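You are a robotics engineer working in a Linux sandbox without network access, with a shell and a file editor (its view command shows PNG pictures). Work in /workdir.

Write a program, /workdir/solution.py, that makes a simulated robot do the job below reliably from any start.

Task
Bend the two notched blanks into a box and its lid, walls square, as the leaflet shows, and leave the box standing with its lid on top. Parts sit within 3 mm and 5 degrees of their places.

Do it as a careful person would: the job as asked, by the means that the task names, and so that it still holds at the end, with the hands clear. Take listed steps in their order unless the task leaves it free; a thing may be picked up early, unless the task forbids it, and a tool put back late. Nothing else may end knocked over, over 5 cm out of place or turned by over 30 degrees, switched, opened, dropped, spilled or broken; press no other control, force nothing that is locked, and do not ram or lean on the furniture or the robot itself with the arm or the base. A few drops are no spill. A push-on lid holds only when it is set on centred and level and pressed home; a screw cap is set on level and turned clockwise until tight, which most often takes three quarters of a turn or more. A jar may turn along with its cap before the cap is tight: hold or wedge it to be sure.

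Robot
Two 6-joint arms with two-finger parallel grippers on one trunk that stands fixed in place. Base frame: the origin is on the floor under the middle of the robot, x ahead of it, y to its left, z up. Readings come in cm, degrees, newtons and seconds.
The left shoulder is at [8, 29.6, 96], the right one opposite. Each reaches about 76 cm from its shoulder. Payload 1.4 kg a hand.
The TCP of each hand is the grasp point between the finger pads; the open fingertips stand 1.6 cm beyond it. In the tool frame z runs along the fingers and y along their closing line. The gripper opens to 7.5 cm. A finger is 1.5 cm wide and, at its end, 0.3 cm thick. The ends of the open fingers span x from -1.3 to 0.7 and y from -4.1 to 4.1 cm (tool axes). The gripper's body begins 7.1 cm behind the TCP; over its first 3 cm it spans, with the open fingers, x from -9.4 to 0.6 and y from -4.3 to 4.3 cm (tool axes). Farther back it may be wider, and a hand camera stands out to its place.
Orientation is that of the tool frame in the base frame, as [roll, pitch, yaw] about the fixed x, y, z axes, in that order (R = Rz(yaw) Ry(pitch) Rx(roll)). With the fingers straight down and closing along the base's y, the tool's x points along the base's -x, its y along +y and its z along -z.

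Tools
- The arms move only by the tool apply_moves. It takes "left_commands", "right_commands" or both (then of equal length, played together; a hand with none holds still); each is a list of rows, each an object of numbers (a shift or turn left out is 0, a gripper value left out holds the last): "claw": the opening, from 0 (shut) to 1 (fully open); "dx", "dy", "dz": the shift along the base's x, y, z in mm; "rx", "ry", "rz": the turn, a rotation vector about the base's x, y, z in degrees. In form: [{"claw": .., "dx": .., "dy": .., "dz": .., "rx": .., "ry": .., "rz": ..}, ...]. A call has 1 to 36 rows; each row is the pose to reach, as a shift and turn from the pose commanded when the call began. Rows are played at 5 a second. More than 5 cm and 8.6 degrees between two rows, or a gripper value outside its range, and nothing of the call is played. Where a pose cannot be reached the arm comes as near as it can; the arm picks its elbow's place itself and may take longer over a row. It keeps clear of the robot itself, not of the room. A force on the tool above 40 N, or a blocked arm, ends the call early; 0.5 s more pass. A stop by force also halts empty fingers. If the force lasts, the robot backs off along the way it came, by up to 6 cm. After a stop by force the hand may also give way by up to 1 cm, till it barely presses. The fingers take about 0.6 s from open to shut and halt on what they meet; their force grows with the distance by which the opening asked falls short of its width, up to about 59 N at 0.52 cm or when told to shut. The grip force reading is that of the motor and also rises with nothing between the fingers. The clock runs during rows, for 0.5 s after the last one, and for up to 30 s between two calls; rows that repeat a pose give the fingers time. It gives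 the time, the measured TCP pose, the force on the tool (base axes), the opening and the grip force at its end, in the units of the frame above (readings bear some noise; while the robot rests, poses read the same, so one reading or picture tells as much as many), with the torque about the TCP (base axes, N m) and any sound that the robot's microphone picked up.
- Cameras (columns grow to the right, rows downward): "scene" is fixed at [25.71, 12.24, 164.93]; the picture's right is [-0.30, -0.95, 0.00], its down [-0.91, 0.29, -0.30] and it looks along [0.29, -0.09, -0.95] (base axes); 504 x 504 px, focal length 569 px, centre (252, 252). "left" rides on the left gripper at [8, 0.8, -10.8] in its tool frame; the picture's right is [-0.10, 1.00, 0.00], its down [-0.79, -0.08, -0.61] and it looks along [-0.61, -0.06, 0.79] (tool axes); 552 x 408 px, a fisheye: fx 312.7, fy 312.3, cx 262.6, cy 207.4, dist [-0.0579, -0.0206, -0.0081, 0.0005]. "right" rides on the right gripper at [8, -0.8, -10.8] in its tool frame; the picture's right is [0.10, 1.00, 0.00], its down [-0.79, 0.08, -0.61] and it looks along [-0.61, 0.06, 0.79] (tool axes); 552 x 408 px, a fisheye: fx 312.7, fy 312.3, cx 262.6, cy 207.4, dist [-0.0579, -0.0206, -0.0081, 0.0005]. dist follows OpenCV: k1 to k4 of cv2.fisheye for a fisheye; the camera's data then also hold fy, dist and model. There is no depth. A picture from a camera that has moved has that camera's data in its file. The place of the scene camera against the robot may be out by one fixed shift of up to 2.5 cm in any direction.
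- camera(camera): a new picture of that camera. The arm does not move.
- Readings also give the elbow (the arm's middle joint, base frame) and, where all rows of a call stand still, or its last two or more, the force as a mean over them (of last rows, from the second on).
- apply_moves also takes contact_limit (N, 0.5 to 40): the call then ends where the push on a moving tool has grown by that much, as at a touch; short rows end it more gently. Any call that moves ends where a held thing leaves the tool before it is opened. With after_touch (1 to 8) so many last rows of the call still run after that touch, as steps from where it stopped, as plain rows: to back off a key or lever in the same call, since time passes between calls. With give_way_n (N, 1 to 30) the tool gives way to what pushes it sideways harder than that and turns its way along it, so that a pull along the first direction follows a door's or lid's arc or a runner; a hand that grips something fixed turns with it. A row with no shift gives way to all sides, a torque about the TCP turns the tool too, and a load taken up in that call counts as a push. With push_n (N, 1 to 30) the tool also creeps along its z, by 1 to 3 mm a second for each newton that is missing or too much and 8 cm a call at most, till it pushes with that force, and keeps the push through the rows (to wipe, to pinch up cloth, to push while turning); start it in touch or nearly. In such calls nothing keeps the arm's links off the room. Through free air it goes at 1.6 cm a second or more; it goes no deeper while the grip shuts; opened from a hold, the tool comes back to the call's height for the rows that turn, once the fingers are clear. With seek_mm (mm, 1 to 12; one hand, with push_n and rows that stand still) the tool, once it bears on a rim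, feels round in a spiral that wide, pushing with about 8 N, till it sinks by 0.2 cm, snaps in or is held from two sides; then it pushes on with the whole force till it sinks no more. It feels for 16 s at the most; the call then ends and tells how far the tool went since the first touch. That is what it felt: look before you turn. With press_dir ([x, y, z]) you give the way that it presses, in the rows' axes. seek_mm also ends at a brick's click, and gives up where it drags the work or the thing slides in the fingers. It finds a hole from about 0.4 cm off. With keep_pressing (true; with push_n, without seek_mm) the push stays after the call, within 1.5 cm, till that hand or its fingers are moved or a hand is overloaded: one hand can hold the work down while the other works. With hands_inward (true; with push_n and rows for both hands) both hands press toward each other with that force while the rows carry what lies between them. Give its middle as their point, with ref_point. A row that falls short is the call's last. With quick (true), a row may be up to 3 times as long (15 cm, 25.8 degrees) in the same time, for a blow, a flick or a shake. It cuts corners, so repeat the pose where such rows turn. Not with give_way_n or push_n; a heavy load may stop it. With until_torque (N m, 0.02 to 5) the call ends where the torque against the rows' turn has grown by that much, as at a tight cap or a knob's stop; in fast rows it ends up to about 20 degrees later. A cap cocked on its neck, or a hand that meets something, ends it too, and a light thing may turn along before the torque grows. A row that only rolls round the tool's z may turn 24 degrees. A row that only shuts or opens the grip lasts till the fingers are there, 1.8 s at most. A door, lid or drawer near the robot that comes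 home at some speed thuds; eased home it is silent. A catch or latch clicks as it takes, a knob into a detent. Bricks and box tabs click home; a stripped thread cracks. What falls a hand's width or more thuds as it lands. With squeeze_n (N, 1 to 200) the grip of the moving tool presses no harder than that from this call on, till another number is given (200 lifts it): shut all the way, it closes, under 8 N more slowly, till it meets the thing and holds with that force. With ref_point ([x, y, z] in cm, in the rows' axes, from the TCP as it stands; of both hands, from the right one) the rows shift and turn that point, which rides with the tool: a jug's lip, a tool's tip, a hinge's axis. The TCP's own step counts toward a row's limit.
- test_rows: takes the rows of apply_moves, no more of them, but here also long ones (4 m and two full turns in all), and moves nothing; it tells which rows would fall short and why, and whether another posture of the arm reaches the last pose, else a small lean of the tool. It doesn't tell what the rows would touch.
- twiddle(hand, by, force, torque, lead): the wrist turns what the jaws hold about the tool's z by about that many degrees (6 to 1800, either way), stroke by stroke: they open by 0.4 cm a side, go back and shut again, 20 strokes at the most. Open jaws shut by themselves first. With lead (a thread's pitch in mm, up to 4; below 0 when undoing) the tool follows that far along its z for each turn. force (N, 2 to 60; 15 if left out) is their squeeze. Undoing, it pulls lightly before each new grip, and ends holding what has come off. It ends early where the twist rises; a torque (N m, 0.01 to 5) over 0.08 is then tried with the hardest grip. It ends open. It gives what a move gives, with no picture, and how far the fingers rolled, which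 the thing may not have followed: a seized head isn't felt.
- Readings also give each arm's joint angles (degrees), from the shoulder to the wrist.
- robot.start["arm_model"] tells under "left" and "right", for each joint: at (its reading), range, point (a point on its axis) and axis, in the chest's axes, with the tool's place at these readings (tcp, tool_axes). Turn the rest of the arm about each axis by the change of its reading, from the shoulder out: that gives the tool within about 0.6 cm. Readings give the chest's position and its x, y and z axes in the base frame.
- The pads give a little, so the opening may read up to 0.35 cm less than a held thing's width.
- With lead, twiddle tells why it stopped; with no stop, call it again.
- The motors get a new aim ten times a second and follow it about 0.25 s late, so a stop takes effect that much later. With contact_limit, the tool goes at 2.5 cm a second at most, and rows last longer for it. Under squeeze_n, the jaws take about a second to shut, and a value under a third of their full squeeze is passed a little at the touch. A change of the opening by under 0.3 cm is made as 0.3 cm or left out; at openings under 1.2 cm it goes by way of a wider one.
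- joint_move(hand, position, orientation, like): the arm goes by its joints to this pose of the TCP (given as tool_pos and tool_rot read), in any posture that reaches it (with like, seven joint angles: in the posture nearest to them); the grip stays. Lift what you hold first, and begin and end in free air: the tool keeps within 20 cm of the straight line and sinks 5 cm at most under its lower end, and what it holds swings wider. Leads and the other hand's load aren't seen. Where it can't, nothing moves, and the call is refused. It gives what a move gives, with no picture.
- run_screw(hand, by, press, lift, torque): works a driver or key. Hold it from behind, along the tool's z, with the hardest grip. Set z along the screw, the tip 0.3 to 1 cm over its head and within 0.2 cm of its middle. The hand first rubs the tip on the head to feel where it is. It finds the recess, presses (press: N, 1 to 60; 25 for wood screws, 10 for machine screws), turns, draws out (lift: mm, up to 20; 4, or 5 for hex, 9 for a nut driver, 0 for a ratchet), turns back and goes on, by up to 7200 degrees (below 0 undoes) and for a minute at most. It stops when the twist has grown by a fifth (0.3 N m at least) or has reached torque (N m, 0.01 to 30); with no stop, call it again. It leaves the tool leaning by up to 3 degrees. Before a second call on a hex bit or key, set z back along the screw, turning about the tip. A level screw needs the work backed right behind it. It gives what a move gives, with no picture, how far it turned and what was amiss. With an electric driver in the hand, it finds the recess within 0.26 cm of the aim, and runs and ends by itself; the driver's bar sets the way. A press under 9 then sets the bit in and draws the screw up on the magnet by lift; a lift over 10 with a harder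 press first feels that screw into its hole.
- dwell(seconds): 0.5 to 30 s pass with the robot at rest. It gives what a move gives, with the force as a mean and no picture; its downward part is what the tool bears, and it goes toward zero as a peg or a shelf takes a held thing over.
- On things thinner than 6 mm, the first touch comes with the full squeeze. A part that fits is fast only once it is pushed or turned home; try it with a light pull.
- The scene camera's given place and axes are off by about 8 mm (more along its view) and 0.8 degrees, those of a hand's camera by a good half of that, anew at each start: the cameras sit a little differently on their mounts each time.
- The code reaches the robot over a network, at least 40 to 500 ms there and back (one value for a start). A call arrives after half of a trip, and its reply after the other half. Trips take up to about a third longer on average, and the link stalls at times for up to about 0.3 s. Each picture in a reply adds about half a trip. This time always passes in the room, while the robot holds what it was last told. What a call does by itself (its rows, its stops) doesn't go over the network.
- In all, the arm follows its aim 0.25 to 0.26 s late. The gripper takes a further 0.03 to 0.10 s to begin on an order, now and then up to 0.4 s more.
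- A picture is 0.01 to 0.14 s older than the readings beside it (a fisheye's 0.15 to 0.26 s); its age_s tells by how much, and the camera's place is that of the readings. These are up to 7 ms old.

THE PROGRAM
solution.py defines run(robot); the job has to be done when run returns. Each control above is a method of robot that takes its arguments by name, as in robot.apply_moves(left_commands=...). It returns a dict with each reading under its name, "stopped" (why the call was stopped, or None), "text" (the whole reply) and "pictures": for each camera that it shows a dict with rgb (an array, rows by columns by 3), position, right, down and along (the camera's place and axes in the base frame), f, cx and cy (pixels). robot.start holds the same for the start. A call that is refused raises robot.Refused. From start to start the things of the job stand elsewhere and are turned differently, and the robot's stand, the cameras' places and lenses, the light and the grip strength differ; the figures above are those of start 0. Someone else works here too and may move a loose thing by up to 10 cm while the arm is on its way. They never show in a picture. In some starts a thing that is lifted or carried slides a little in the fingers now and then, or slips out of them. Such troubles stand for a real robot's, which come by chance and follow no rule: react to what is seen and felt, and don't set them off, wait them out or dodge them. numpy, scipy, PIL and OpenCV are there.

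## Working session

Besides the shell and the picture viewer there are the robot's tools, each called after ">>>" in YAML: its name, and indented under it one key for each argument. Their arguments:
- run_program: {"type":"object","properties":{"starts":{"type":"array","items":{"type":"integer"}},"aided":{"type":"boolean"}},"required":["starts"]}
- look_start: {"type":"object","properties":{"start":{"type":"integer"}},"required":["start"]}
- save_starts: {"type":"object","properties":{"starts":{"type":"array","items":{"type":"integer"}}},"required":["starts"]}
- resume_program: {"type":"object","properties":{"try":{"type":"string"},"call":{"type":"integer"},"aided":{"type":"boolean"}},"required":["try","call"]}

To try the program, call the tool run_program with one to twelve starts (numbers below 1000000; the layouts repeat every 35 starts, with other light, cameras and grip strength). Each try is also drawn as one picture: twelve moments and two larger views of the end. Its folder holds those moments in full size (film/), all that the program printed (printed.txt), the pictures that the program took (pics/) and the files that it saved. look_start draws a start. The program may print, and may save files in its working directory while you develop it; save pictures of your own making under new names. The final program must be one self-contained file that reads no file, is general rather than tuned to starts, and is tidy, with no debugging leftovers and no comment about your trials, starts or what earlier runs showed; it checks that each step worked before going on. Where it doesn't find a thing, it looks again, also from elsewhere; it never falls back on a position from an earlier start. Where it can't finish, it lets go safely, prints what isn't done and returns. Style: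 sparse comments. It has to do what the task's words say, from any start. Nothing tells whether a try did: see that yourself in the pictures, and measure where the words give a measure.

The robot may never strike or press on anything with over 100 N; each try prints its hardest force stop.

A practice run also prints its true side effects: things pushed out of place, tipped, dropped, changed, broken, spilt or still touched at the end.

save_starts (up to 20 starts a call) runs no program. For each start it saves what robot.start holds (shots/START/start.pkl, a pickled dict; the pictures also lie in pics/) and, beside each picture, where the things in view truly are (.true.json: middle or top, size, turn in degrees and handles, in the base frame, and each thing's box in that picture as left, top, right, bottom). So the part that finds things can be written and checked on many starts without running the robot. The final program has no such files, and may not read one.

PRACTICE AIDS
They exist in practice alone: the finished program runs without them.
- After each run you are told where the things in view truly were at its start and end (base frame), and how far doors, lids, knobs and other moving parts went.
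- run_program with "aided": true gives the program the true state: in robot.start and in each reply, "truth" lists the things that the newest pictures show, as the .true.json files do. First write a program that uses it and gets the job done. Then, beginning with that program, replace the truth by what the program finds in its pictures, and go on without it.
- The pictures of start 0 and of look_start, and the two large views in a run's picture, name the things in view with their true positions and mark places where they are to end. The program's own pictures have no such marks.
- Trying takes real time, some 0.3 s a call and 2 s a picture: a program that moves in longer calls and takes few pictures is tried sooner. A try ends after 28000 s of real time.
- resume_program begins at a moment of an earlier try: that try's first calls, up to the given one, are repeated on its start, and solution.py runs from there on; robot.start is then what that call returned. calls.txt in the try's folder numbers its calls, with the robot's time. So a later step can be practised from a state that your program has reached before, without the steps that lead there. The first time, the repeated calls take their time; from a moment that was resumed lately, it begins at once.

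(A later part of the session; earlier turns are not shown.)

```bash
cd /workdir; cat src/g_job.py | head -420
```

```text
# ---------------------------------------------------------------- the job

OUTLOOKS = ((35, 17, 93, 0), (38, 14, 90, 25), (33, 24, 95, 30), (40, 20, 95, -20), (29, 15, 92, -10), (36, 28, 91, -35))
GENTLE, FIRM = 14, 25  # newtons of grip; a firm one bends the walls in, unless it is near the floor or the block backs them
STEEP, SQUARE = 51, 86.5  # the jaws slide off walls that are less than steep
DRAG = 1.8  # newtons that slide a block, for each cm of its height


class Job:
    def __init__(self, robot):
        self.rig = Rig(robot)
        self.world = World(self.rig)
        self.left, self.right = self.rig.arms
        self.box, self.lid = self.world.trays
        self.troubles = Trouble, robot.Refused

    def rest_pose(self, arm):
        return shift(30, arm.sign * 36, 95) @ turn(y=-12) @ DOWN

    def travel(self, arm, T, gap=None):
        """Moves through free air to T, by the shortest of a few routes that keeps clear."""
        world, other = self.world, self.rig.other(arm)
        theirs, start, width = arm_spheres(other, other.joints, other.gap), arm.pose, max(arm.gap, gap or 0)
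        load = world.load(arm)
        if arm.solve(T)[1] < 0:
            raise Trouble(f"the {arm.side} hand cannot reach")

        def raised(T, height):
            back = unit(vec(*arm.points[0][:2], 0) - T[:3, 3] * vec(1, 1, 0))
            poses = [shift(*(UP * height + back * height * part)) @ T for part in (0.3, 0.7, 1.2)]
            return next((P for P in poses if arm.solve(P)[1] > 4), poses[0])

        def joints(stops):
            qs = [arm.solve(P)[0] for P in [start] + stops]
            return np.vstack([np.linspace(a, b, int(np.abs(b - a).max() / 4) + 3)[1:] for a, b in zip(qs, qs[1:])])

        rest, best = self.rest_pose(arm), None
        routes = [[T]] + [[raised(start, a), raised(T, b), T] for a, b in ((2, 2), (5, 2), (2, 5), (5, 5), (9, 9))]
        routes += [[raised(start, h), rest, raised(T, h), T] for h in (3, 7)]
        for k, stops in enumerate(routes):
            q = joints(stops)
            spheres = arm_spheres(arm, q, width, load)
            free = np.minimum(world.room(spheres, carried=load), apart(spheres, theirs))
            ends = np.minimum(free[0] + 0.3 * norm(spheres[0][:, 0] - spheres[0][0, 0]), free[-1] + 0.3 * norm(spheres[0][:, 0] - spheres[0][-1, 0]))
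            cost = 0.1 * k + 10 * np.maximum(np.minimum(ends - 0.2, 2.2) - free, 0).max() + 100 * (min(arm.solve(P)[1] for P in stops) < 1)
            if best is None or cost < best[0]:
                best = (cost, q, k, free.min())
        if best[0] > 3: note('  travel', arm.side, float(best[0]), best[2], float(best[3]))  # dev
        done = self.rig.move({arm: arm.aims(arm.chain(best[1])[0])}, gap=gap)
        if done and arm.adrift:
            arm.anchor()
        self.check_grip(arm)
        if not done:
            raise Trouble(f"the {arm.side} arm was stopped on its way")

    def park(self, *arms):
        for arm in arms:
            if arm.adrift or norm(between(arm.pose, self.rest_pose(arm))) > 6:
                self.travel(arm, self.rest_pose(arm))

    def calibrate(self):
        """Finds each hand camera's true place on its gripper from the fingers in its picture."""
        mounts = {arm: [] for arm in self.rig.arms}
        for x, y, z, lean in ((33, 28, 93, 10), (36, 24, 89, 10), (31, 20, 88, 20), (39, 30, 88, 0), (34, 33, 88, 15)):
            todo = [arm for arm in mounts if len(mounts[arm]) < 2]
            if not todo:
                break
            self.rig.move({arm: [shift(x, arm.sign * y, z) @ turn(y=-lean) @ DOWN] for arm in todo}, step=3, gap=7.5)
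            for arm in todo:
                view = self.world.picture(arm.side)
                arm.given_mount = inv(arm.reading) @ view.pose
                mount = find_mount(view, arm.given_mount, arm.gap)
                if mount is not None:
                    mounts[arm].append(between(arm.given_mount, mount))
        for arm, found in mounts.items():
            if not found:
                raise Trouble(f"the {arm.side} camera does not see its fingers")
            note('mount', *found)  # dev
            arm.mount = nudge(arm.given_mount, np.mean(found, 0))

    def survey(self):
        """Looks over the bench with the empty hands until each part that lies there has been seen twice."""
        world, taken = self.world, []
        arms = [arm for arm in self.rig.arms if world.load(arm) is None]
        seen = {tray: 0 for tray in world.trays if tray.holder is None}
        for k, (x, y, z, yaw) in enumerate(OUTLOOKS):
            for arm in arms:
                inward = 0 if len(arms) == 2 else 12
                self.travel(arm, shift(x, 4 + arm.sign * (y - inward), z) @ turn(z=-arm.sign * yaw) @ turn(y=-12) @ DOWN, 0)
            views = {arm: world.view(arm) for arm in arms}
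            for tray in seen:
                if tray.seat is not None and not k:
                    world.loosen(tray, yaw=2, xy=0.5)
                if k == 3 and not seen[tray] and tray.vacated is None and tray.folded:
                    tray.vacated, tray.side_known = tray.pose, False
                for arm in arms[::1 if tray is self.box else -1]:
                    if tray is self.box and world.covered:
                        world.observe(arm, views[arm], tray, 0.75)
                        seen[tray] = 2 * (seen[self.lid] > 0)
                    elif tray.seat is not None and world.observe(arm, views[arm], tray, 0.7):
                        seen[tray] += 1
                    elif seen[tray] < 2 and tray.vacated is None and (k or tray.seat is None) and world.find(arm, views[arm], tray):
                        seen[tray] = 1
                if k and not seen[tray] and tray.vacated is not None:
                    seen[tray] = int(world.find_fallen(views, taken[-2:], tray, 4 + 3 * k))
            for arm in arms:
                views[arm].pose = arm.pose @ arm.mount
            taken += views.values()
            if k and min(seen.values(), default=2) >= 2 and (world.baulk is not None or world.find_baulk(taken)):
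                return world.find_room(taken)
        raise Trouble("not found: " + (" and ".join(tray.name for tray in seen if seen[tray] < 2) or "the timber behind the blanks"))

    def hover(self, tray, poses_of, gap=0.0, away=UP):
        """Brings the hands to just short of the poses that `poses_of` gives for the tray, and looks."""
        world, missed = self.world, 0
        for _ in range(5):
            goals = {arm: frame(away * min(1.2 + 2 * world.doubt(arm, tray), 5)) @ T for arm, T in poses_of().items()}
            for arm, T in goals.items():
                self.travel(arm, T, gap)
            ahead = {arm: between(arm.pose, T)[3:] for arm, T in poses_of().items()}
            world.loosen(tray, yaw=0.3, xy=0.05)
            if not any([world.look(arm, tray) for arm in goals]):
                missed += 1
                world.loosen(tray, yaw=3, xy=0.6)
                if missed == 2:
                    break
            elif all(norm(between(arm.pose, T)[3:] - ahead[arm]) < 0.4 for arm, T in poses_of().items()):
                return
        raise Trouble(f"lost sight of the {tray.name}")

    def press(self, pushes, angles, goals, forces, rows=3):
        """Aims each fingertip at the goal for its flap, with a force that leans a little toward the hinge."""
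        normals = {arm: push.normal((angles[arm] + goals[arm]) / 2 + 4) for arm, push in pushes.items()}
        return self.rig.move({arm: [arm.aims(push.pose(goals[arm], push.bias), -forces[arm] * normals[arm], push.tip)]
                              for arm, push in pushes.items()}, rows=rows)

    def follow(self, tray, pushes):
        """Looks while the hands press, and tells how each one touches its flap."""
        world = self.world
        world.loosen(tray, yaw=0.5, xy=0.1)
        for arm, push in pushes.items():
            world.swing(tray, push.flap, push.progress(arm.pose).angle, 8)
            world.unsettle(arm)
        for arm in pushes:
            world.look(arm, tray)
        for push in pushes.values():
            if world.flap_doubt(tray)[push.flap] < 2.5:
                push.reached = min(push.reached, tray.angles[push.flap] + 3)
        touches = {arm: push.progress(arm.pose) for arm, push in pushes.items()}
        for arm, t in touches.items(): note('   ', arm.side[0], 'at', float(t.angle), 'r', float(t.lever), 'hold', float(t.hold), t.stray[:2].round(1), 'F', (pushes[arm].axes(t.angle) @ (arm.force @ tray.pose[:3, :3])).round(), '|', told(tray) if arm is self.right else tray.angles.round())  # dev
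        return touches

    def stroke(self, tray, pushes):
        """Bends two flaps on in steps, as long as both fingertips stay in place. Tells whether they got there."""
        angle = {arm: tray.angles[push.flap] for arm, push in pushes.items()}
        force = {arm: min(0.7 * push.needed(angle[arm]), 20) for arm, push in pushes.items()}
        goal, slipped, done, history = dict(angle), [], False, []
        for arm, push in pushes.items():
            push.bias, push.reached = push.bias / 2, angle[arm]
            arm.slide(push.pose(angle[arm], 0.4 * UP))
            arm.settle(push.pose(angle[arm], 0.4 * UP))
        self.rig.move({arm: [arm.aims(push.pose(angle[arm], -0.25 * UP))] for arm, push in pushes.items()}, rows=3)
        for step in range(24):
            if not self.press(pushes, angle, goal, force, rows=3 if step else 5):
                break
            touches, strayed, stride = self.follow(tray, pushes), False, np.clip(190 / max(force.values()), 7, 14)
            for arm, push in pushes.items():
                touch, normal, most = touches[arm], push.normal(touches[arm].angle), tray.bearable[push.flap]
                felt, needed = arm.force @ normal, push.force_at(touch.lever)
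                slipped += [arm] * int(touch.hold < 0)
                strayed |= touch.hold < 0.2 or abs(touch.stray[0]) > tray.wall / 3
                strayed |= needed > min(1.6 * push.needed(touch.angle), 1.1 * most) or felt > 35
                back = 0.6 * np.clip(touch.stray - np.clip(touch.stray, -0.08, 0.08), -0.6, 0.6)
                push.bias = np.clip(push.bias - back, (np.clip((touch.angle - 80) / 35, -1, 0), -1, -1), 1)
                more = np.clip(0.5 * np.radians(goal[arm] - touch.angle) * touch.lever * (normal @ arm.stiffness(arm.joints) @ normal), -3, 3)
                if not step or touch.angle < min(angle[arm] + 3, goal[arm] - 5):
                    more, stride = max(more, 2, 0.2 * force[arm] * (not step)), min(stride, 9)
                force[arm] += min(more, 1.5 * needed + 3 - felt, most - felt, most + 4 - force[arm])
                angle[arm] = touch.angle
                if push.flap in ENDS and step > 2 and felt > needed + 1 and touch.angle < min(7, touches[self.rig.other(arm)].angle - 8):
                    tray.resting, strayed = push.flap, True
                if felt > 0.7 * needed:
                    push.reached = max(push.reached, touch.angle)
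            behind = [angle[arm] for arm, push in pushes.items() if angle[arm] < min(push.end - 5, 74)]
            done = not behind and not slipped
            history.append(sum(angle.values()))
            stalled = step > 6 and history[-1] < history[-5] + 5
            if done or strayed or stalled:
                tray.bearable = np.minimum(tray.bearable + 1.2 * (stalled and not done), 33)
                break
            goal = {arm: max(min(min(behind) + stride, push.end + 2), angle[arm]) for arm, push in pushes.items()}
        home = done and all(push.end == 90 for push in pushes.values())
        if home:
            self.press_home(pushes, force, touches)
            touches = self.follow(tray, pushes)
            angle = {arm: touch.angle for arm, touch in touches.items()}
            done = home = all(touch.angle > 76 and touch.hold > 0 for touch in touches.values())
        if not slipped and all(push.flap in ENDS and angle[arm] > 60 for arm, push in pushes.items()):
            self.back_off(pushes)
        else:
            self.let_up(pushes, angle, slipped)
        for arm, push in pushes.items():
            self.world.swing(tray, push.flap, *((88.5, 3) if home else (angle[arm], 7 if done else 18)))
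            self.world.unsettle(arm, fresh=True)
        self.world.loosen(tray, yaw=2, xy=0.4)
        return done

    def let_up(self, pushes, angles, slipped):
        """Takes the fingers off the flaps by way of the rims, as a tip that has dug in would lift the blank.
        One that has slipped off backs out along itself."""
        paths = {}
        for arm, push in pushes.items():
            way, _, off = push.axes(min(angles[arm], 90)) @ push.tray.pose[:3, :3].T
            past = way * np.clip(push.progress(arm.pose).hold + 0.5, 0.5, 1.3)
            steps = np.array([0 * UP, past + 0.4 * off, past + 0.4 * off, past + 1.8 * off, 2 * off + 0.7 * push.tray.wall * UP])
            height = apply(inv(push.tray.pose) @ arm.pose, FINGER_SKIN)[:, 2].min() + push.tray.block_height
            steps[:, 2] = np.maximum(steps[:, 2], min(0.4 - height, 0))
            paths[arm] = arm.aims(frame(-vec(0, 1.8, 1.8, 1.8, 4)[:, None] * arm.pose[:3, 2] if arm in slipped else steps) @ arm.pose)
        self.rig.move(paths, rows=3)

    def back_off(self, pushes):
        """Draws the fingers straight back from steep walls. A tip that has dug in lags behind; leant further out, it comes free."""
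        pressed = {arm: arm.pose for arm in pushes}
        out = {arm: push.tray.pose[:3, :3] @ OUTWARD[push.flap] for arm, push in pushes.items()}
        self.rig.move({arm: [arm.aims(T), arm.aims(frame(1.2 * out[arm]) @ T)] for arm, T in pressed.items()}, rows=4)
        for arm, push in pushes.items():
            note('    lag', arm.side, float((apply(arm.aim, push.tip) - apply(arm.reading, push.tip)) @ out[arm]), arm.force, told(push.tray))  # dev
            if (apply(arm.aim, push.tip) - apply(arm.reading, push.tip)) @ out[arm] > 0.8:
                tip = frame(apply(pressed[arm], push.tip))
                leans = tip @ frame(R=rot(np.outer(range(0, 25, 3), np.cross(UP, out[arm])))) @ inv(tip) @ pressed[arm]
                room = self.world.room(arm_spheres(arm, arm.solve(leans)[0], 0), push.tray)
                leans = leans[room >= min(room[0], 0.5)]
                self.rig.move({arm: arm.aims(np.r_[leans, frame(np.outer((0, 1.2), out[arm])) @ leans[-1]])}, rows=2)
        self.rig.move({arm: [arm.aims(frame(0.8 * out[arm] + 0.7 * push.tray.wall * UP) @ arm.pose)] for arm, push in pushes.items()}, rows=3)

    def press_home(self, pushes, force, touches):
        """Presses both end walls against the block, with more than the force that bends them."""
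        wanted = {arm: min(1.2 * push.force_at(touches[arm].lever) + 4, 7.3 * push.tray.wall, 21) for arm, push in pushes.items()}
        square = dict.fromkeys(pushes, 90)
        self.press(pushes, square, square, {arm: min(force[arm], wanted[arm] - 4) for arm in pushes}, rows=4)
        for _ in range(14):
            short = {arm: wanted[arm] - arm.force @ push.normal(90) for arm, push in pushes.items()}
            note('    home', [round(float(v)) for v in wanted.values()], [round(float(v), 1) for v in short.values()], told(pushes[self.left].tray))  # dev
            extra = {arm: arm.yielding(arm.joints, -np.clip(0.6 * short[arm], -1.5, 1.5) * push.normal(90), push.tip) for arm, push in pushes.items()}
            if max(short.values()) < 1 or not self.rig.move({arm: [arm.chain(arm.solve(arm.aim)[0] + extra[arm])[0]] for arm in pushes}, rows=2):
                break

    def fold(self, tray, flaps):
        pushes = plan_fold(self.world, tray, flaps)
        self.park(*pushes)
        self.hover(tray, lambda: {arm: push.pose(tray.angles[push.flap]) for arm, push in pushes.items()})
        done = self.stroke(tray, pushes)
        note('  bent', done, told(tray), tray.angles.round(), *[p.bias[:2] for p in pushes.values()])  # dev
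        if not done or flaps is ENDS:
            self.park(*pushes)
            self.survey()

    def straddle(self, arm, tray, grip):
        """Brings the open jaws over the tray."""
        axis = 1 + np.abs(grip[1:3, 2]).argmax()
        away = -np.sign(grip[axis, 2]) * tray.pose[:3, axis]
        self.hover(tray, lambda: {arm: frame(away * tray.grip_depth) @ tray.pose @ grip}, 7.5, away)
        before = frame(away * (tray.grip_depth + 0.5)) @ tray.pose @ grip
        arm.slide(before)
        arm.settle(before)
        if not arm.slide(tray.pose @ grip, 0.6) or between(arm.pose, tray.pose @ grip)[3:] @ away < -0.8:
            arm.slide(before)
            raise Trouble(f"the fingers met the {tray.name}")
        arm.settle(tray.pose @ grip, 0.12, 1)

    def withdraw(self, arm, tray):
        """Opens the jaws and backs out past the tray's walls."""
        arm.jaws(7.5)
        way = tray.pose[:3, 2]
        arm.slide(frame(-np.sign(way @ arm.pose[:3, 2]) * way * (tray.wall + 1.5)) @ arm.pose)

    def squeeze(self, tray):
        """Presses the long walls square between the jaws. Both fingers have to meet their walls at once,
        and bear down on them while they slant, or the blank rolls off its block."""
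        world, width, deepest = self.world, 2 * tray.reach[LEFT], min(tray.wall, 3)
        out = 1 / np.tan(np.radians(np.clip(tray.angles[LONG], 45, 89)))
        arm, grip = plan_visit(world, tray, *grips_on(tray, False, deepest - 0.3, np.arange(-5, 5.1), 24))
        grip = shift(z=-apply(grip, FINGER_SKIN)[:, 2].min() - 0.4) @ grip
        self.park(self.rig.other(arm))
        for play in (7.5 - width, 1.1, 0.7):
            even = play / 2 * (out[0] - out[1]) / out.sum()
            safe = np.clip(even, 0.25 - play / 2, play / 2 - 0.25)
            if play > 1.1:
                self.straddle(arm, tray, shift(y=safe) @ grip)
            else:
                arm.slide(tray.pose @ shift(y=safe) @ grip)
                arm.jaws(width + play)
            if tray.angles[LONG].min() < STEEP:
                return self.withdraw(arm, tray)
            bears = self.lower(arm, deepest - 0.7)
            note('  bear', bears, play, float(apply(inv(tray.pose) @ arm.pose, FINGER_SKIN)[:, 2].min()), tray.angles[LONG], arm.force, told(tray))  # dev
            if bears:
                break
        self.rig.move({arm: [tray.pose @ shift(y=2 * (even - safe), z=-0.9 * bears) @ inv(tray.pose) @ arm.aim]}, rows=2)
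        note('  bear+', arm.force, told(tray))  # dev
        arm.jaws(0)
        if -0.4 < arm.gap - width < -0.025:  # one side of the floor has lifted, so the walls are askew
            note('  askew', round(100 * arm.gap), told(tray))  # dev
            self.withdraw(arm, tray)
            arm.jaws(width - 1.4)
            self.lower(arm, 5, 24)
            note('  flat', arm.force, told(tray))  # dev
            arm.slide(tray.pose @ shift(z=deepest + 0.5) @ grip)
            arm.jaws(7.5)
            arm.slide(tray.pose @ grip)
            arm.jaws(0)
        square = abs(arm.gap - width - 0.03) < 0.14
        note('  squeezed', round(100 * arm.gap), self.rig.state[arm.side + '_finger_force'], arm.force, told(tray))  # dev
        self.withdraw(arm, tray)
        world.loosen(tray, yaw=2, xy=0.3)
        for flap in LONG:
            world.swing(tray, flap, *((90, 2) if square else (tray.angles[flap], 15)))
        world.look(arm, tray)
        if not square:
            self.survey()

    def slew(self, tray):
        """Takes blank and block between the jaws and turns them on the bench."""
        arm, grip, moves = plan_slewing(self.world, tray)
        self.park(self.rig.other(arm))
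        self.clasp(arm, tray, grip, FIRM)
        held = inv(tray.pose) @ arm.pose
        for move in moves:
            if not np.allclose(move, np.eye(4)):
                goal, drag = tray.pose @ move, DRAG * tray.block_height * np.sign(move[1, 3]) * tray.pose[:3, 1]
                self.rig.move({arm: arm.aims(line(arm.pose, goal @ held, 0.6), drag)})
                reached = inv(goal) @ arm.pose @ inv(held)
                tray.pose = goal @ shift(y=reached[1, 3]) @ turn(z=heading(reached))
                arm.slide(tray.pose @ held)
                arm.settle(tray.pose @ held, 0.1, 2)
                note('  slewed', between(np.eye(4), reached), arm.force, arm.gap, tray.pose[:2, 3], told(tray))  # dev
        self.withdraw(arm, tray)
        self.world.loosen(tray, yaw=4, xy=0.5, z=0.1)
        if not self.world.look(arm, tray):
            self.survey()
        note('  slewn', tray.pose[:3, 3], heading(tray.pose), told(tray))  # dev

    def recentre(self, tray):
        """Slides the blank along its block until the flap that lay on the block overhangs again."""
        way, tray.resting = frame(0.9 * OUTWARD[tray.resting]), None
        arm, grip = plan_visit(self.world, tray, *grips_on(tray, False, tray.grip_depth, (0,)))
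        self.park(self.rig.other(arm))
        self.clasp(arm, tray, grip, GENTLE)
        goal = tray.pose @ way @ inv(tray.pose) @ arm.pose
        arm.slide(goal, 0.3)
        arm.settle(goal, 0.1)
        tray.pose = tray.pose @ way
        self.withdraw(arm, tray)
        self.world.loosen(tray, yaw=2, xy=0.4)
        self.world.look(arm, tray)
        note('  recentred', told(tray))  # dev

    # ---- carrying

    def check_grip(self, arm):
        """Notices a tray that has slipped out, or has turned in the fingers; that one is laid down."""
        tray = self.world.load(arm)
        if tray is None or arm.gap > 2 * tray.reach[LEFT] - 0.8:
            return
        self.world.hand_over(tray, None)
        tray.side_known = False
        arm.jaws(0, GENTLE)
        if arm.gap > 1:
            self.lay_down(arm, tray)
        arm.jaws(7.5)
        raise Trouble(f"the {tray.name} slipped in the {arm.side} hand")

    def lay_down(self, arm, tray):
        """Lowers whatever is in the hand until the bench bears it, at the nearest free spot."""
        world = self.world
        tray.pose = shift(z=50) @ tray.pose
        spots, cost = free_spots(world, tray, False)
        hands = shift(z=8) @ spots @ turn(y=-10) @ DOWN
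        costs = cost + rate_poses(world, arm, hands, None) + norm((hands - arm.pose)[:, :2, 3]) / 10
        self.travel(arm, hands[costs.argmin()])
        self.lower(arm, 7 + tray.wall)
        tray.pose = spots[costs.argmin()]
        arm.jaws(7.5)
        arm.slide(shift(z=7) @ arm.pose)

    def see_grip(self, arm):
        """Measures how the tray sits in the fingers, where it may have slid or swung; tells whether it was seen."""
        world = self.world
        tray, view = world.load(arm), world.view(arm)
        world.loosen(tray, 2, 2, 0.25, 0.25)
        fit = world.match(arm, view, tray)[0]
        swung = arm.pose @ turn(y=np.arange(-60, 61, 12)) @ tray.seat if fit.share < 0.75 else []
        return world.choose({arm: view}, tray, swung, (5, 5, 0.8, 0.8), 0.7, 1.3 * fit.merit + 5) or world.observe(arm, view, tray)

    def clasp(self, arm, tray, grip, force):
        self.straddle(arm, tray, grip)
        arm.jaws(0, force)
        note('  grasp', round(arm.gap * 100), self.rig.state[arm.side + '_finger_force'], arm.force, told(tray))  # dev
        excess = arm.gap - 2 * tray.reach[LEFT]
        if not -0.08 < excess < 0.7:
            self.withdraw(arm, tray)
            if -0.3 < excess < 0 and tray.folded and tray.vacated is None:  # the bare block
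                tray.vacated, tray.seat, tray.side_known = tray.pose, None, False
            raise Trouble(f"the {arm.side} hand missed the {tray.name}")

    def grasp(self, arm, tray, grip):
        self.clasp(arm, tray, grip, GENTLE if grip[2, 2] > 0 else FIRM)
        self.world.hand_over(tray, arm)

    def pick(self, tray, arm, grip):
        """Lifts the tray clear. Its walls drag on the block, and it would jam if the wrist gave way to that."""
        self.park(self.rig.other(arm))
        self.grasp(arm, tray, grip)
        start, top, pull = arm.pose, apply(tray.pose, tray.hull())[:, 2].max(), 3
        for rise in np.arange(0.3, tray.wall + 2.2, 0.6):
            if not self.rig.move({arm: [arm.aims(shift(z=rise) @ start, pull * UP, tray.seat[:3, 3])]}, rows=2):
                break
            pull = np.clip(-arm.force[2], 1.5, 9)
```

```bash
cd /workdir; sed -n 420,700p src/g_job.py
```

```text
            pull = np.clip(-arm.force[2], 1.5, 9)
            note('    lift', float(rise), between(start, arm.pose), arm.force @ tray.pose[:3, :3], told(tray)[20:])  # dev
        for _ in range(4):
            self.check_grip(arm)
            self.see_grip(arm)
            clear = apply(tray.pose, tray.hull())[:, 2].min() - top
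            note('  picked', float(clear), slant(tray.pose), arm.force, told(tray))  # dev
            if clear > 0.6:
                return
            arm.slide(frame(-1.2 * np.sign(tray.pose[2, 0]) * tray.pose[:3, 0] * (1, 1, 0)) @ arm.pose)  # unhooks the low end
            arm.slide(shift(z=1.5 - clear) @ arm.pose, 0.4)
        self.lower(arm, 8)
        self.release(arm, tray)
        raise Trouble(f"the {tray.name} does not come free")

    def lower(self, arm, depth, force=5):
        """Goes down until something bears the hand; tells whether it did within that depth."""
        for _ in range(int(depth / 0.25) + 1):
            if not self.rig.move({arm: [shift(z=-0.25) @ arm.aim]}) or arm.force[2] > force:
                self.check_grip(arm)
                return True
        return False

    def release(self, arm, tray):
        self.world.hand_over(tray, None)
        self.withdraw(arm, tray)

    def set_down(self, tray, spot):
        arm, world = tray.holder, self.world
        self.park(self.rig.other(arm))
        self.travel(arm, shift(z=2.5) @ spot @ inv(tray.seat))
        self.see_grip(arm)
        arm.slide(shift(z=1) @ spot @ inv(tray.seat))
        arm.settle(shift(z=1) @ spot @ inv(tray.seat), 0.15)
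        self.check_grip(arm)
        if not self.lower(arm, 3.5):
            raise Trouble(f"nothing bears the {tray.name}")
        note('  landed', arm.force, between(spot, tray.pose), told(tray))  # dev
        world.hand_over(tray, None)
        world.place(tray, frame([*tray.pose[:2, 3], spot[2, 3]], spot[:3, :3]), 0.3, 3, 0.6, 0.4)
        self.withdraw(arm, tray)
        if not world.look(arm, tray):
            raise Trouble(f"the {tray.name} is not where it was set down")
        note('  set down', tray.pose[:3, 3], heading(tray.pose), told(tray))  # dev

    def move_aside(self, tray):
        """Stands the tray on a free part of the bench, the same side up."""
        if tray.holder is None:
            self.pick(tray, *plan_carrying(self.world, tray)[:2])
        self.set_down(tray, plan_carrying(self.world, tray)[2])

    def turn_over(self, tray):
        """One hand passes the tray to the other, which sets it down the other way up."""
        if tray.holder is None:
            self.pick(tray, *plan_turn(self.world, tray)[:2])
        giver, give, meet, take, spot = plan_turn(self.world, tray)
        taker = self.rig.other(giver)
        note('turn', giver.side, meet[:3, 3], spot[:3, 3], heading(spot))  # dev
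        self.park(taker)
        self.travel(giver, meet @ give)
        self.see_grip(giver)
        self.grasp(taker, tray, take)
        self.withdraw(giver, tray)
        self.park(giver)
        self.check_grip(taker)
        self.see_grip(taker)
        self.set_down(tray, spot)

    def feel_side(self, tray):
        """Finds out which side of a fallen tray is up, by whether the shut fingers sink into it."""
        arm, grip = plan_visit(self.world, tray, *grips_on(tray, tray.rim_up, -0.6, (0,), 16))
        self.park(self.rig.other(arm))
        self.hover(tray, lambda: {arm: tray.pose @ grip})
        arm.slide(tray.pose @ grip)
        if self.lower(arm, 1.9) == tray.rim_up:
            tray.pose = tray.pose @ tray.face(True)
        tray.side_known = True
        arm.slide(shift(z=4) @ arm.pose)
        note('  felt', tray.name, tray.rim_up, told(tray))  # dev

    def tip_over(self, tray):
        """Pinches a tray that lies on a long wall, and leans it over until it falls flat."""
        arm, grip, leant = plan_tipping(self.world, tray)
        self.park(self.rig.other(arm))
        self.straddle(arm, tray, grip)
        arm.jaws(0, GENTLE / 2)
        arm.slide(shift(z=2) @ arm.pose)
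        arm.slide(leant @ grip)
        arm.jaws(tray.wall + 1.5)
        arm.slide(arm.pose @ shift(z=-tray.grip_depth - 2))
        tray.pose, tray.side_known = leant, False
        self.retreat()
        self.survey()

    def shove(self, tray):
        """Pushes a tray out of a place where the open jaws have no room."""
        arm, start, move = plan_shoving(self.world, tray)
        self.park(self.rig.other(arm))
        self.travel(arm, shift(z=5) @ start, 1.5)
        arm.slide(start)
        arm.settle(start, 0.2)
        arm.slide(move @ start)
        arm.slide(shift(z=6) @ arm.pose)
        tray.pose, tray.side_known = move @ tray.pose, False
        note('  shoved', arm.side, move[:3, 3], told(tray))  # dev
        self.retreat()
        self.survey()

    def orient(self, tray, rim_up):
        """Gets a tray to lie, or to hang in a hand, with the wanted side up."""
        for _ in range(4):
            if tray.holder is None and tray.vacated is not None and hemmed_in(self.world, tray):
                self.shove(tray)
            elif tray.holder is None and tray.on_side:
                self.tip_over(tray)
            else:
                break
        else:
            raise Trouble(f"the {tray.name} does not lie flat and free")
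        if not tray.side_known:
            self.feel_side(tray)
        if tray.rim_up != rim_up:
            self.turn_over(tray)

    def cover(self):
        """Hooks one corner of the tilted lid over the box, and draws the box along while levelling the lid."""
        world, box, lid = self.world, self.box, self.lid
        if lid.holder is None:
            self.pick(lid, *plan_covering(world)[:2])
        arm, _, way, steps = plan_covering(world)
        self.park(self.rig.other(arm))

        def hand(step):
            return lid_seat(box.pose @ way, box) @ step @ inv(lid.seat)

        seen = []
        for step in steps[:len(APPROACH)]:
            self.travel(arm, hand(step))
            self.see_grip(arm)
            world.loosen(box, yaw=0.5, xy=0.1)
            seen.append(world.look(arm, box))
            note('  over', seen, world.doubt(arm, box), told(lid)[20:42], told(box)[20:42])  # dev
            if not any(seen) and len(seen) == 2:
                raise Trouble("lost sight of the box")
        for step in steps[len(APPROACH):]:
            arm.slide(hand(step), 0.4)
            arm.settle(hand(step), 0.1, 2)
            self.check_grip(arm)
            note('  entry', between(hand(step), arm.pose), arm.force.round(), told(lid)[20:42], told(box)[20:42])  # dev
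        home = hand(np.eye(4))[2, 3]
        for x, y, yaw in ((0, 0, 0), (0.3, 0.3, 2), (-0.3, 0.3, -2), (-0.3, -0.3, 2), (0.3, -0.3, -2)):
            self.rig.move({arm: [nudge(arm.aim, vec(0, 0, yaw, x, y, 0.3))]})
            self.lower(arm, 3)
            note('  home', float(arm.pose[2, 3] - home), told(lid), told(box))  # dev
            if arm.pose[2, 3] < home + 0.75:
                break
        else:
            arm.slide(shift(z=4) @ arm.pose, 0.4)
            raise Trouble("the lid does not go on")
        self.release(arm, lid)
        world.place(box, frame([*lid.pose[:2, 3], box.pose[2, 3]], box.pose[:3, :3]), 0.3, 3, 0.4, 0.3)
        world.place(lid, lid_seat(box.pose, box), 4, 3, 0.4, 0.7)

    # ---- the whole

    @property
    def box_stands(self):
        box = self.box
        upright = box.holder is None and box.side_known and box.rim_up and slant(box.pose) < 5
        return upright and box.pose[2, 3] < self.world.bench + 1.5

    @property
    def lid_is_on(self):
        rise = self.lid.pose[2, 3] - self.box.pose[2, 3] - self.box.wall
        note('  lid on?', float(rise), slant(self.lid.pose), told(self.lid))  # dev
        return self.box_stands and self.world.covered and not self.lid.rim_up and slant(self.lid.pose) < 4 and abs(rise) < 0.9

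    def form(self, tray):
        """Bends the long walls, then the end walls, for which the block is turned so that both hands get behind them."""
        for _ in range(14):
            if tray.angles[LONG].min() < STEEP + 3:
                self.fold(tray, LONG)
            elif tray.angles[LONG].min() < SQUARE:
                self.squeeze(tray)
            elif tray.resting is not None:
                self.recentre(tray)
            elif tray.angles[ENDS].min() < SQUARE:
                if not tray.crosswise:
                    tray.home = tray.pose if tray.home is None else tray.home
                    self.slew(tray)
                self.fold(tray, ENDS)
            else:
                note('formed', tray.name, tray.angles.round(1), told(tray))  # dev
                tray.formed = True
                return
        raise Trouble(f"the walls of the {tray.name} are not square")

    def assemble(self):
        world, box, lid = self.world, self.box, self.lid

        def awkward():
            return not self.box_stands or rate_covering(world, box.pose @ BOTH_WAYS)[0].min() > 24

        if (lid.holder is not None or world.covered) and awkward():
            self.move_aside(lid)
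            self.survey()
        self.orient(box, True)
        if not self.box_stands:
            self.move_aside(box)
        self.orient(lid, False)
        if not world.covered and lid.holder is None and awkward():
            self.move_aside(box)
        self.cover()
        self.survey()
        if not self.lid_is_on:
            raise Trouble("the lid is not down on the box")

    def work(self):
        if any(arm.mount is None for arm in self.rig.arms):
            self.calibrate()
        self.survey()
        for tray in self.world.trays:
            note(tray.name, tray.pose[:3, 3], heading(tray.pose), tray.angles.round())  # dev
            if not tray.formed:
                self.form(tray)
            if tray.vacated is None and tray.home is not None and tray.crosswise:
                self.slew(tray)
        if not self.lid_is_on:
            self.assemble()
        self.park(*self.rig.arms)

    def retreat(self):
        for arm in self.rig.arms:
            with suppress(Trouble):
                self.check_grip(arm)
            if arm.pose[2, 3] < self.world.bench + 12:
                arm.slide(shift(z=3) @ arm.pose)
        for arm in sorted(self.rig.arms, key=lambda arm: self.world.load(arm) is not None):
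            self.park(arm)

    def give_up(self):
        """Puts down what the hands hold: on a free spot, or else on its block."""
        for tray in self.world.trays:
            arm = tray.holder
            with suppress(*self.troubles):
                if arm is not None:
                    self.set_down(tray, plan_carrying(self.world, tray)[2])
            with suppress(*self.troubles):
                if tray.holder is not None:
                    self.travel(arm, frame(tray.block[:3, 3] + 8 * UP) @ turn(y=-12) @ DOWN)
                    self.lower(arm, 13)
                    self.release(arm, tray)
        with suppress(*self.troubles):
            self.retreat()

    def run(self):
        for attempt in range(10):
            try:
                if attempt:
                    self.retreat()
                self.work()
                return print("Done: the box stands with its lid on.")
            except self.troubles as trouble:
                print(f"Looking again: {trouble}.")
                note('TROUBLE', trouble, told(self.box), '|', told(self.lid))  # dev
        self.give_up()
        unbent = [f"the walls of the {tray.name} are not all bent square" for tray in self.world.trays if tray.angles.min() < 85]
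        print("Not done:", "; ".join(unbent + ["the lid is not seen to be on the standing box"]))


def run(robot):
    Job(robot).run()
```

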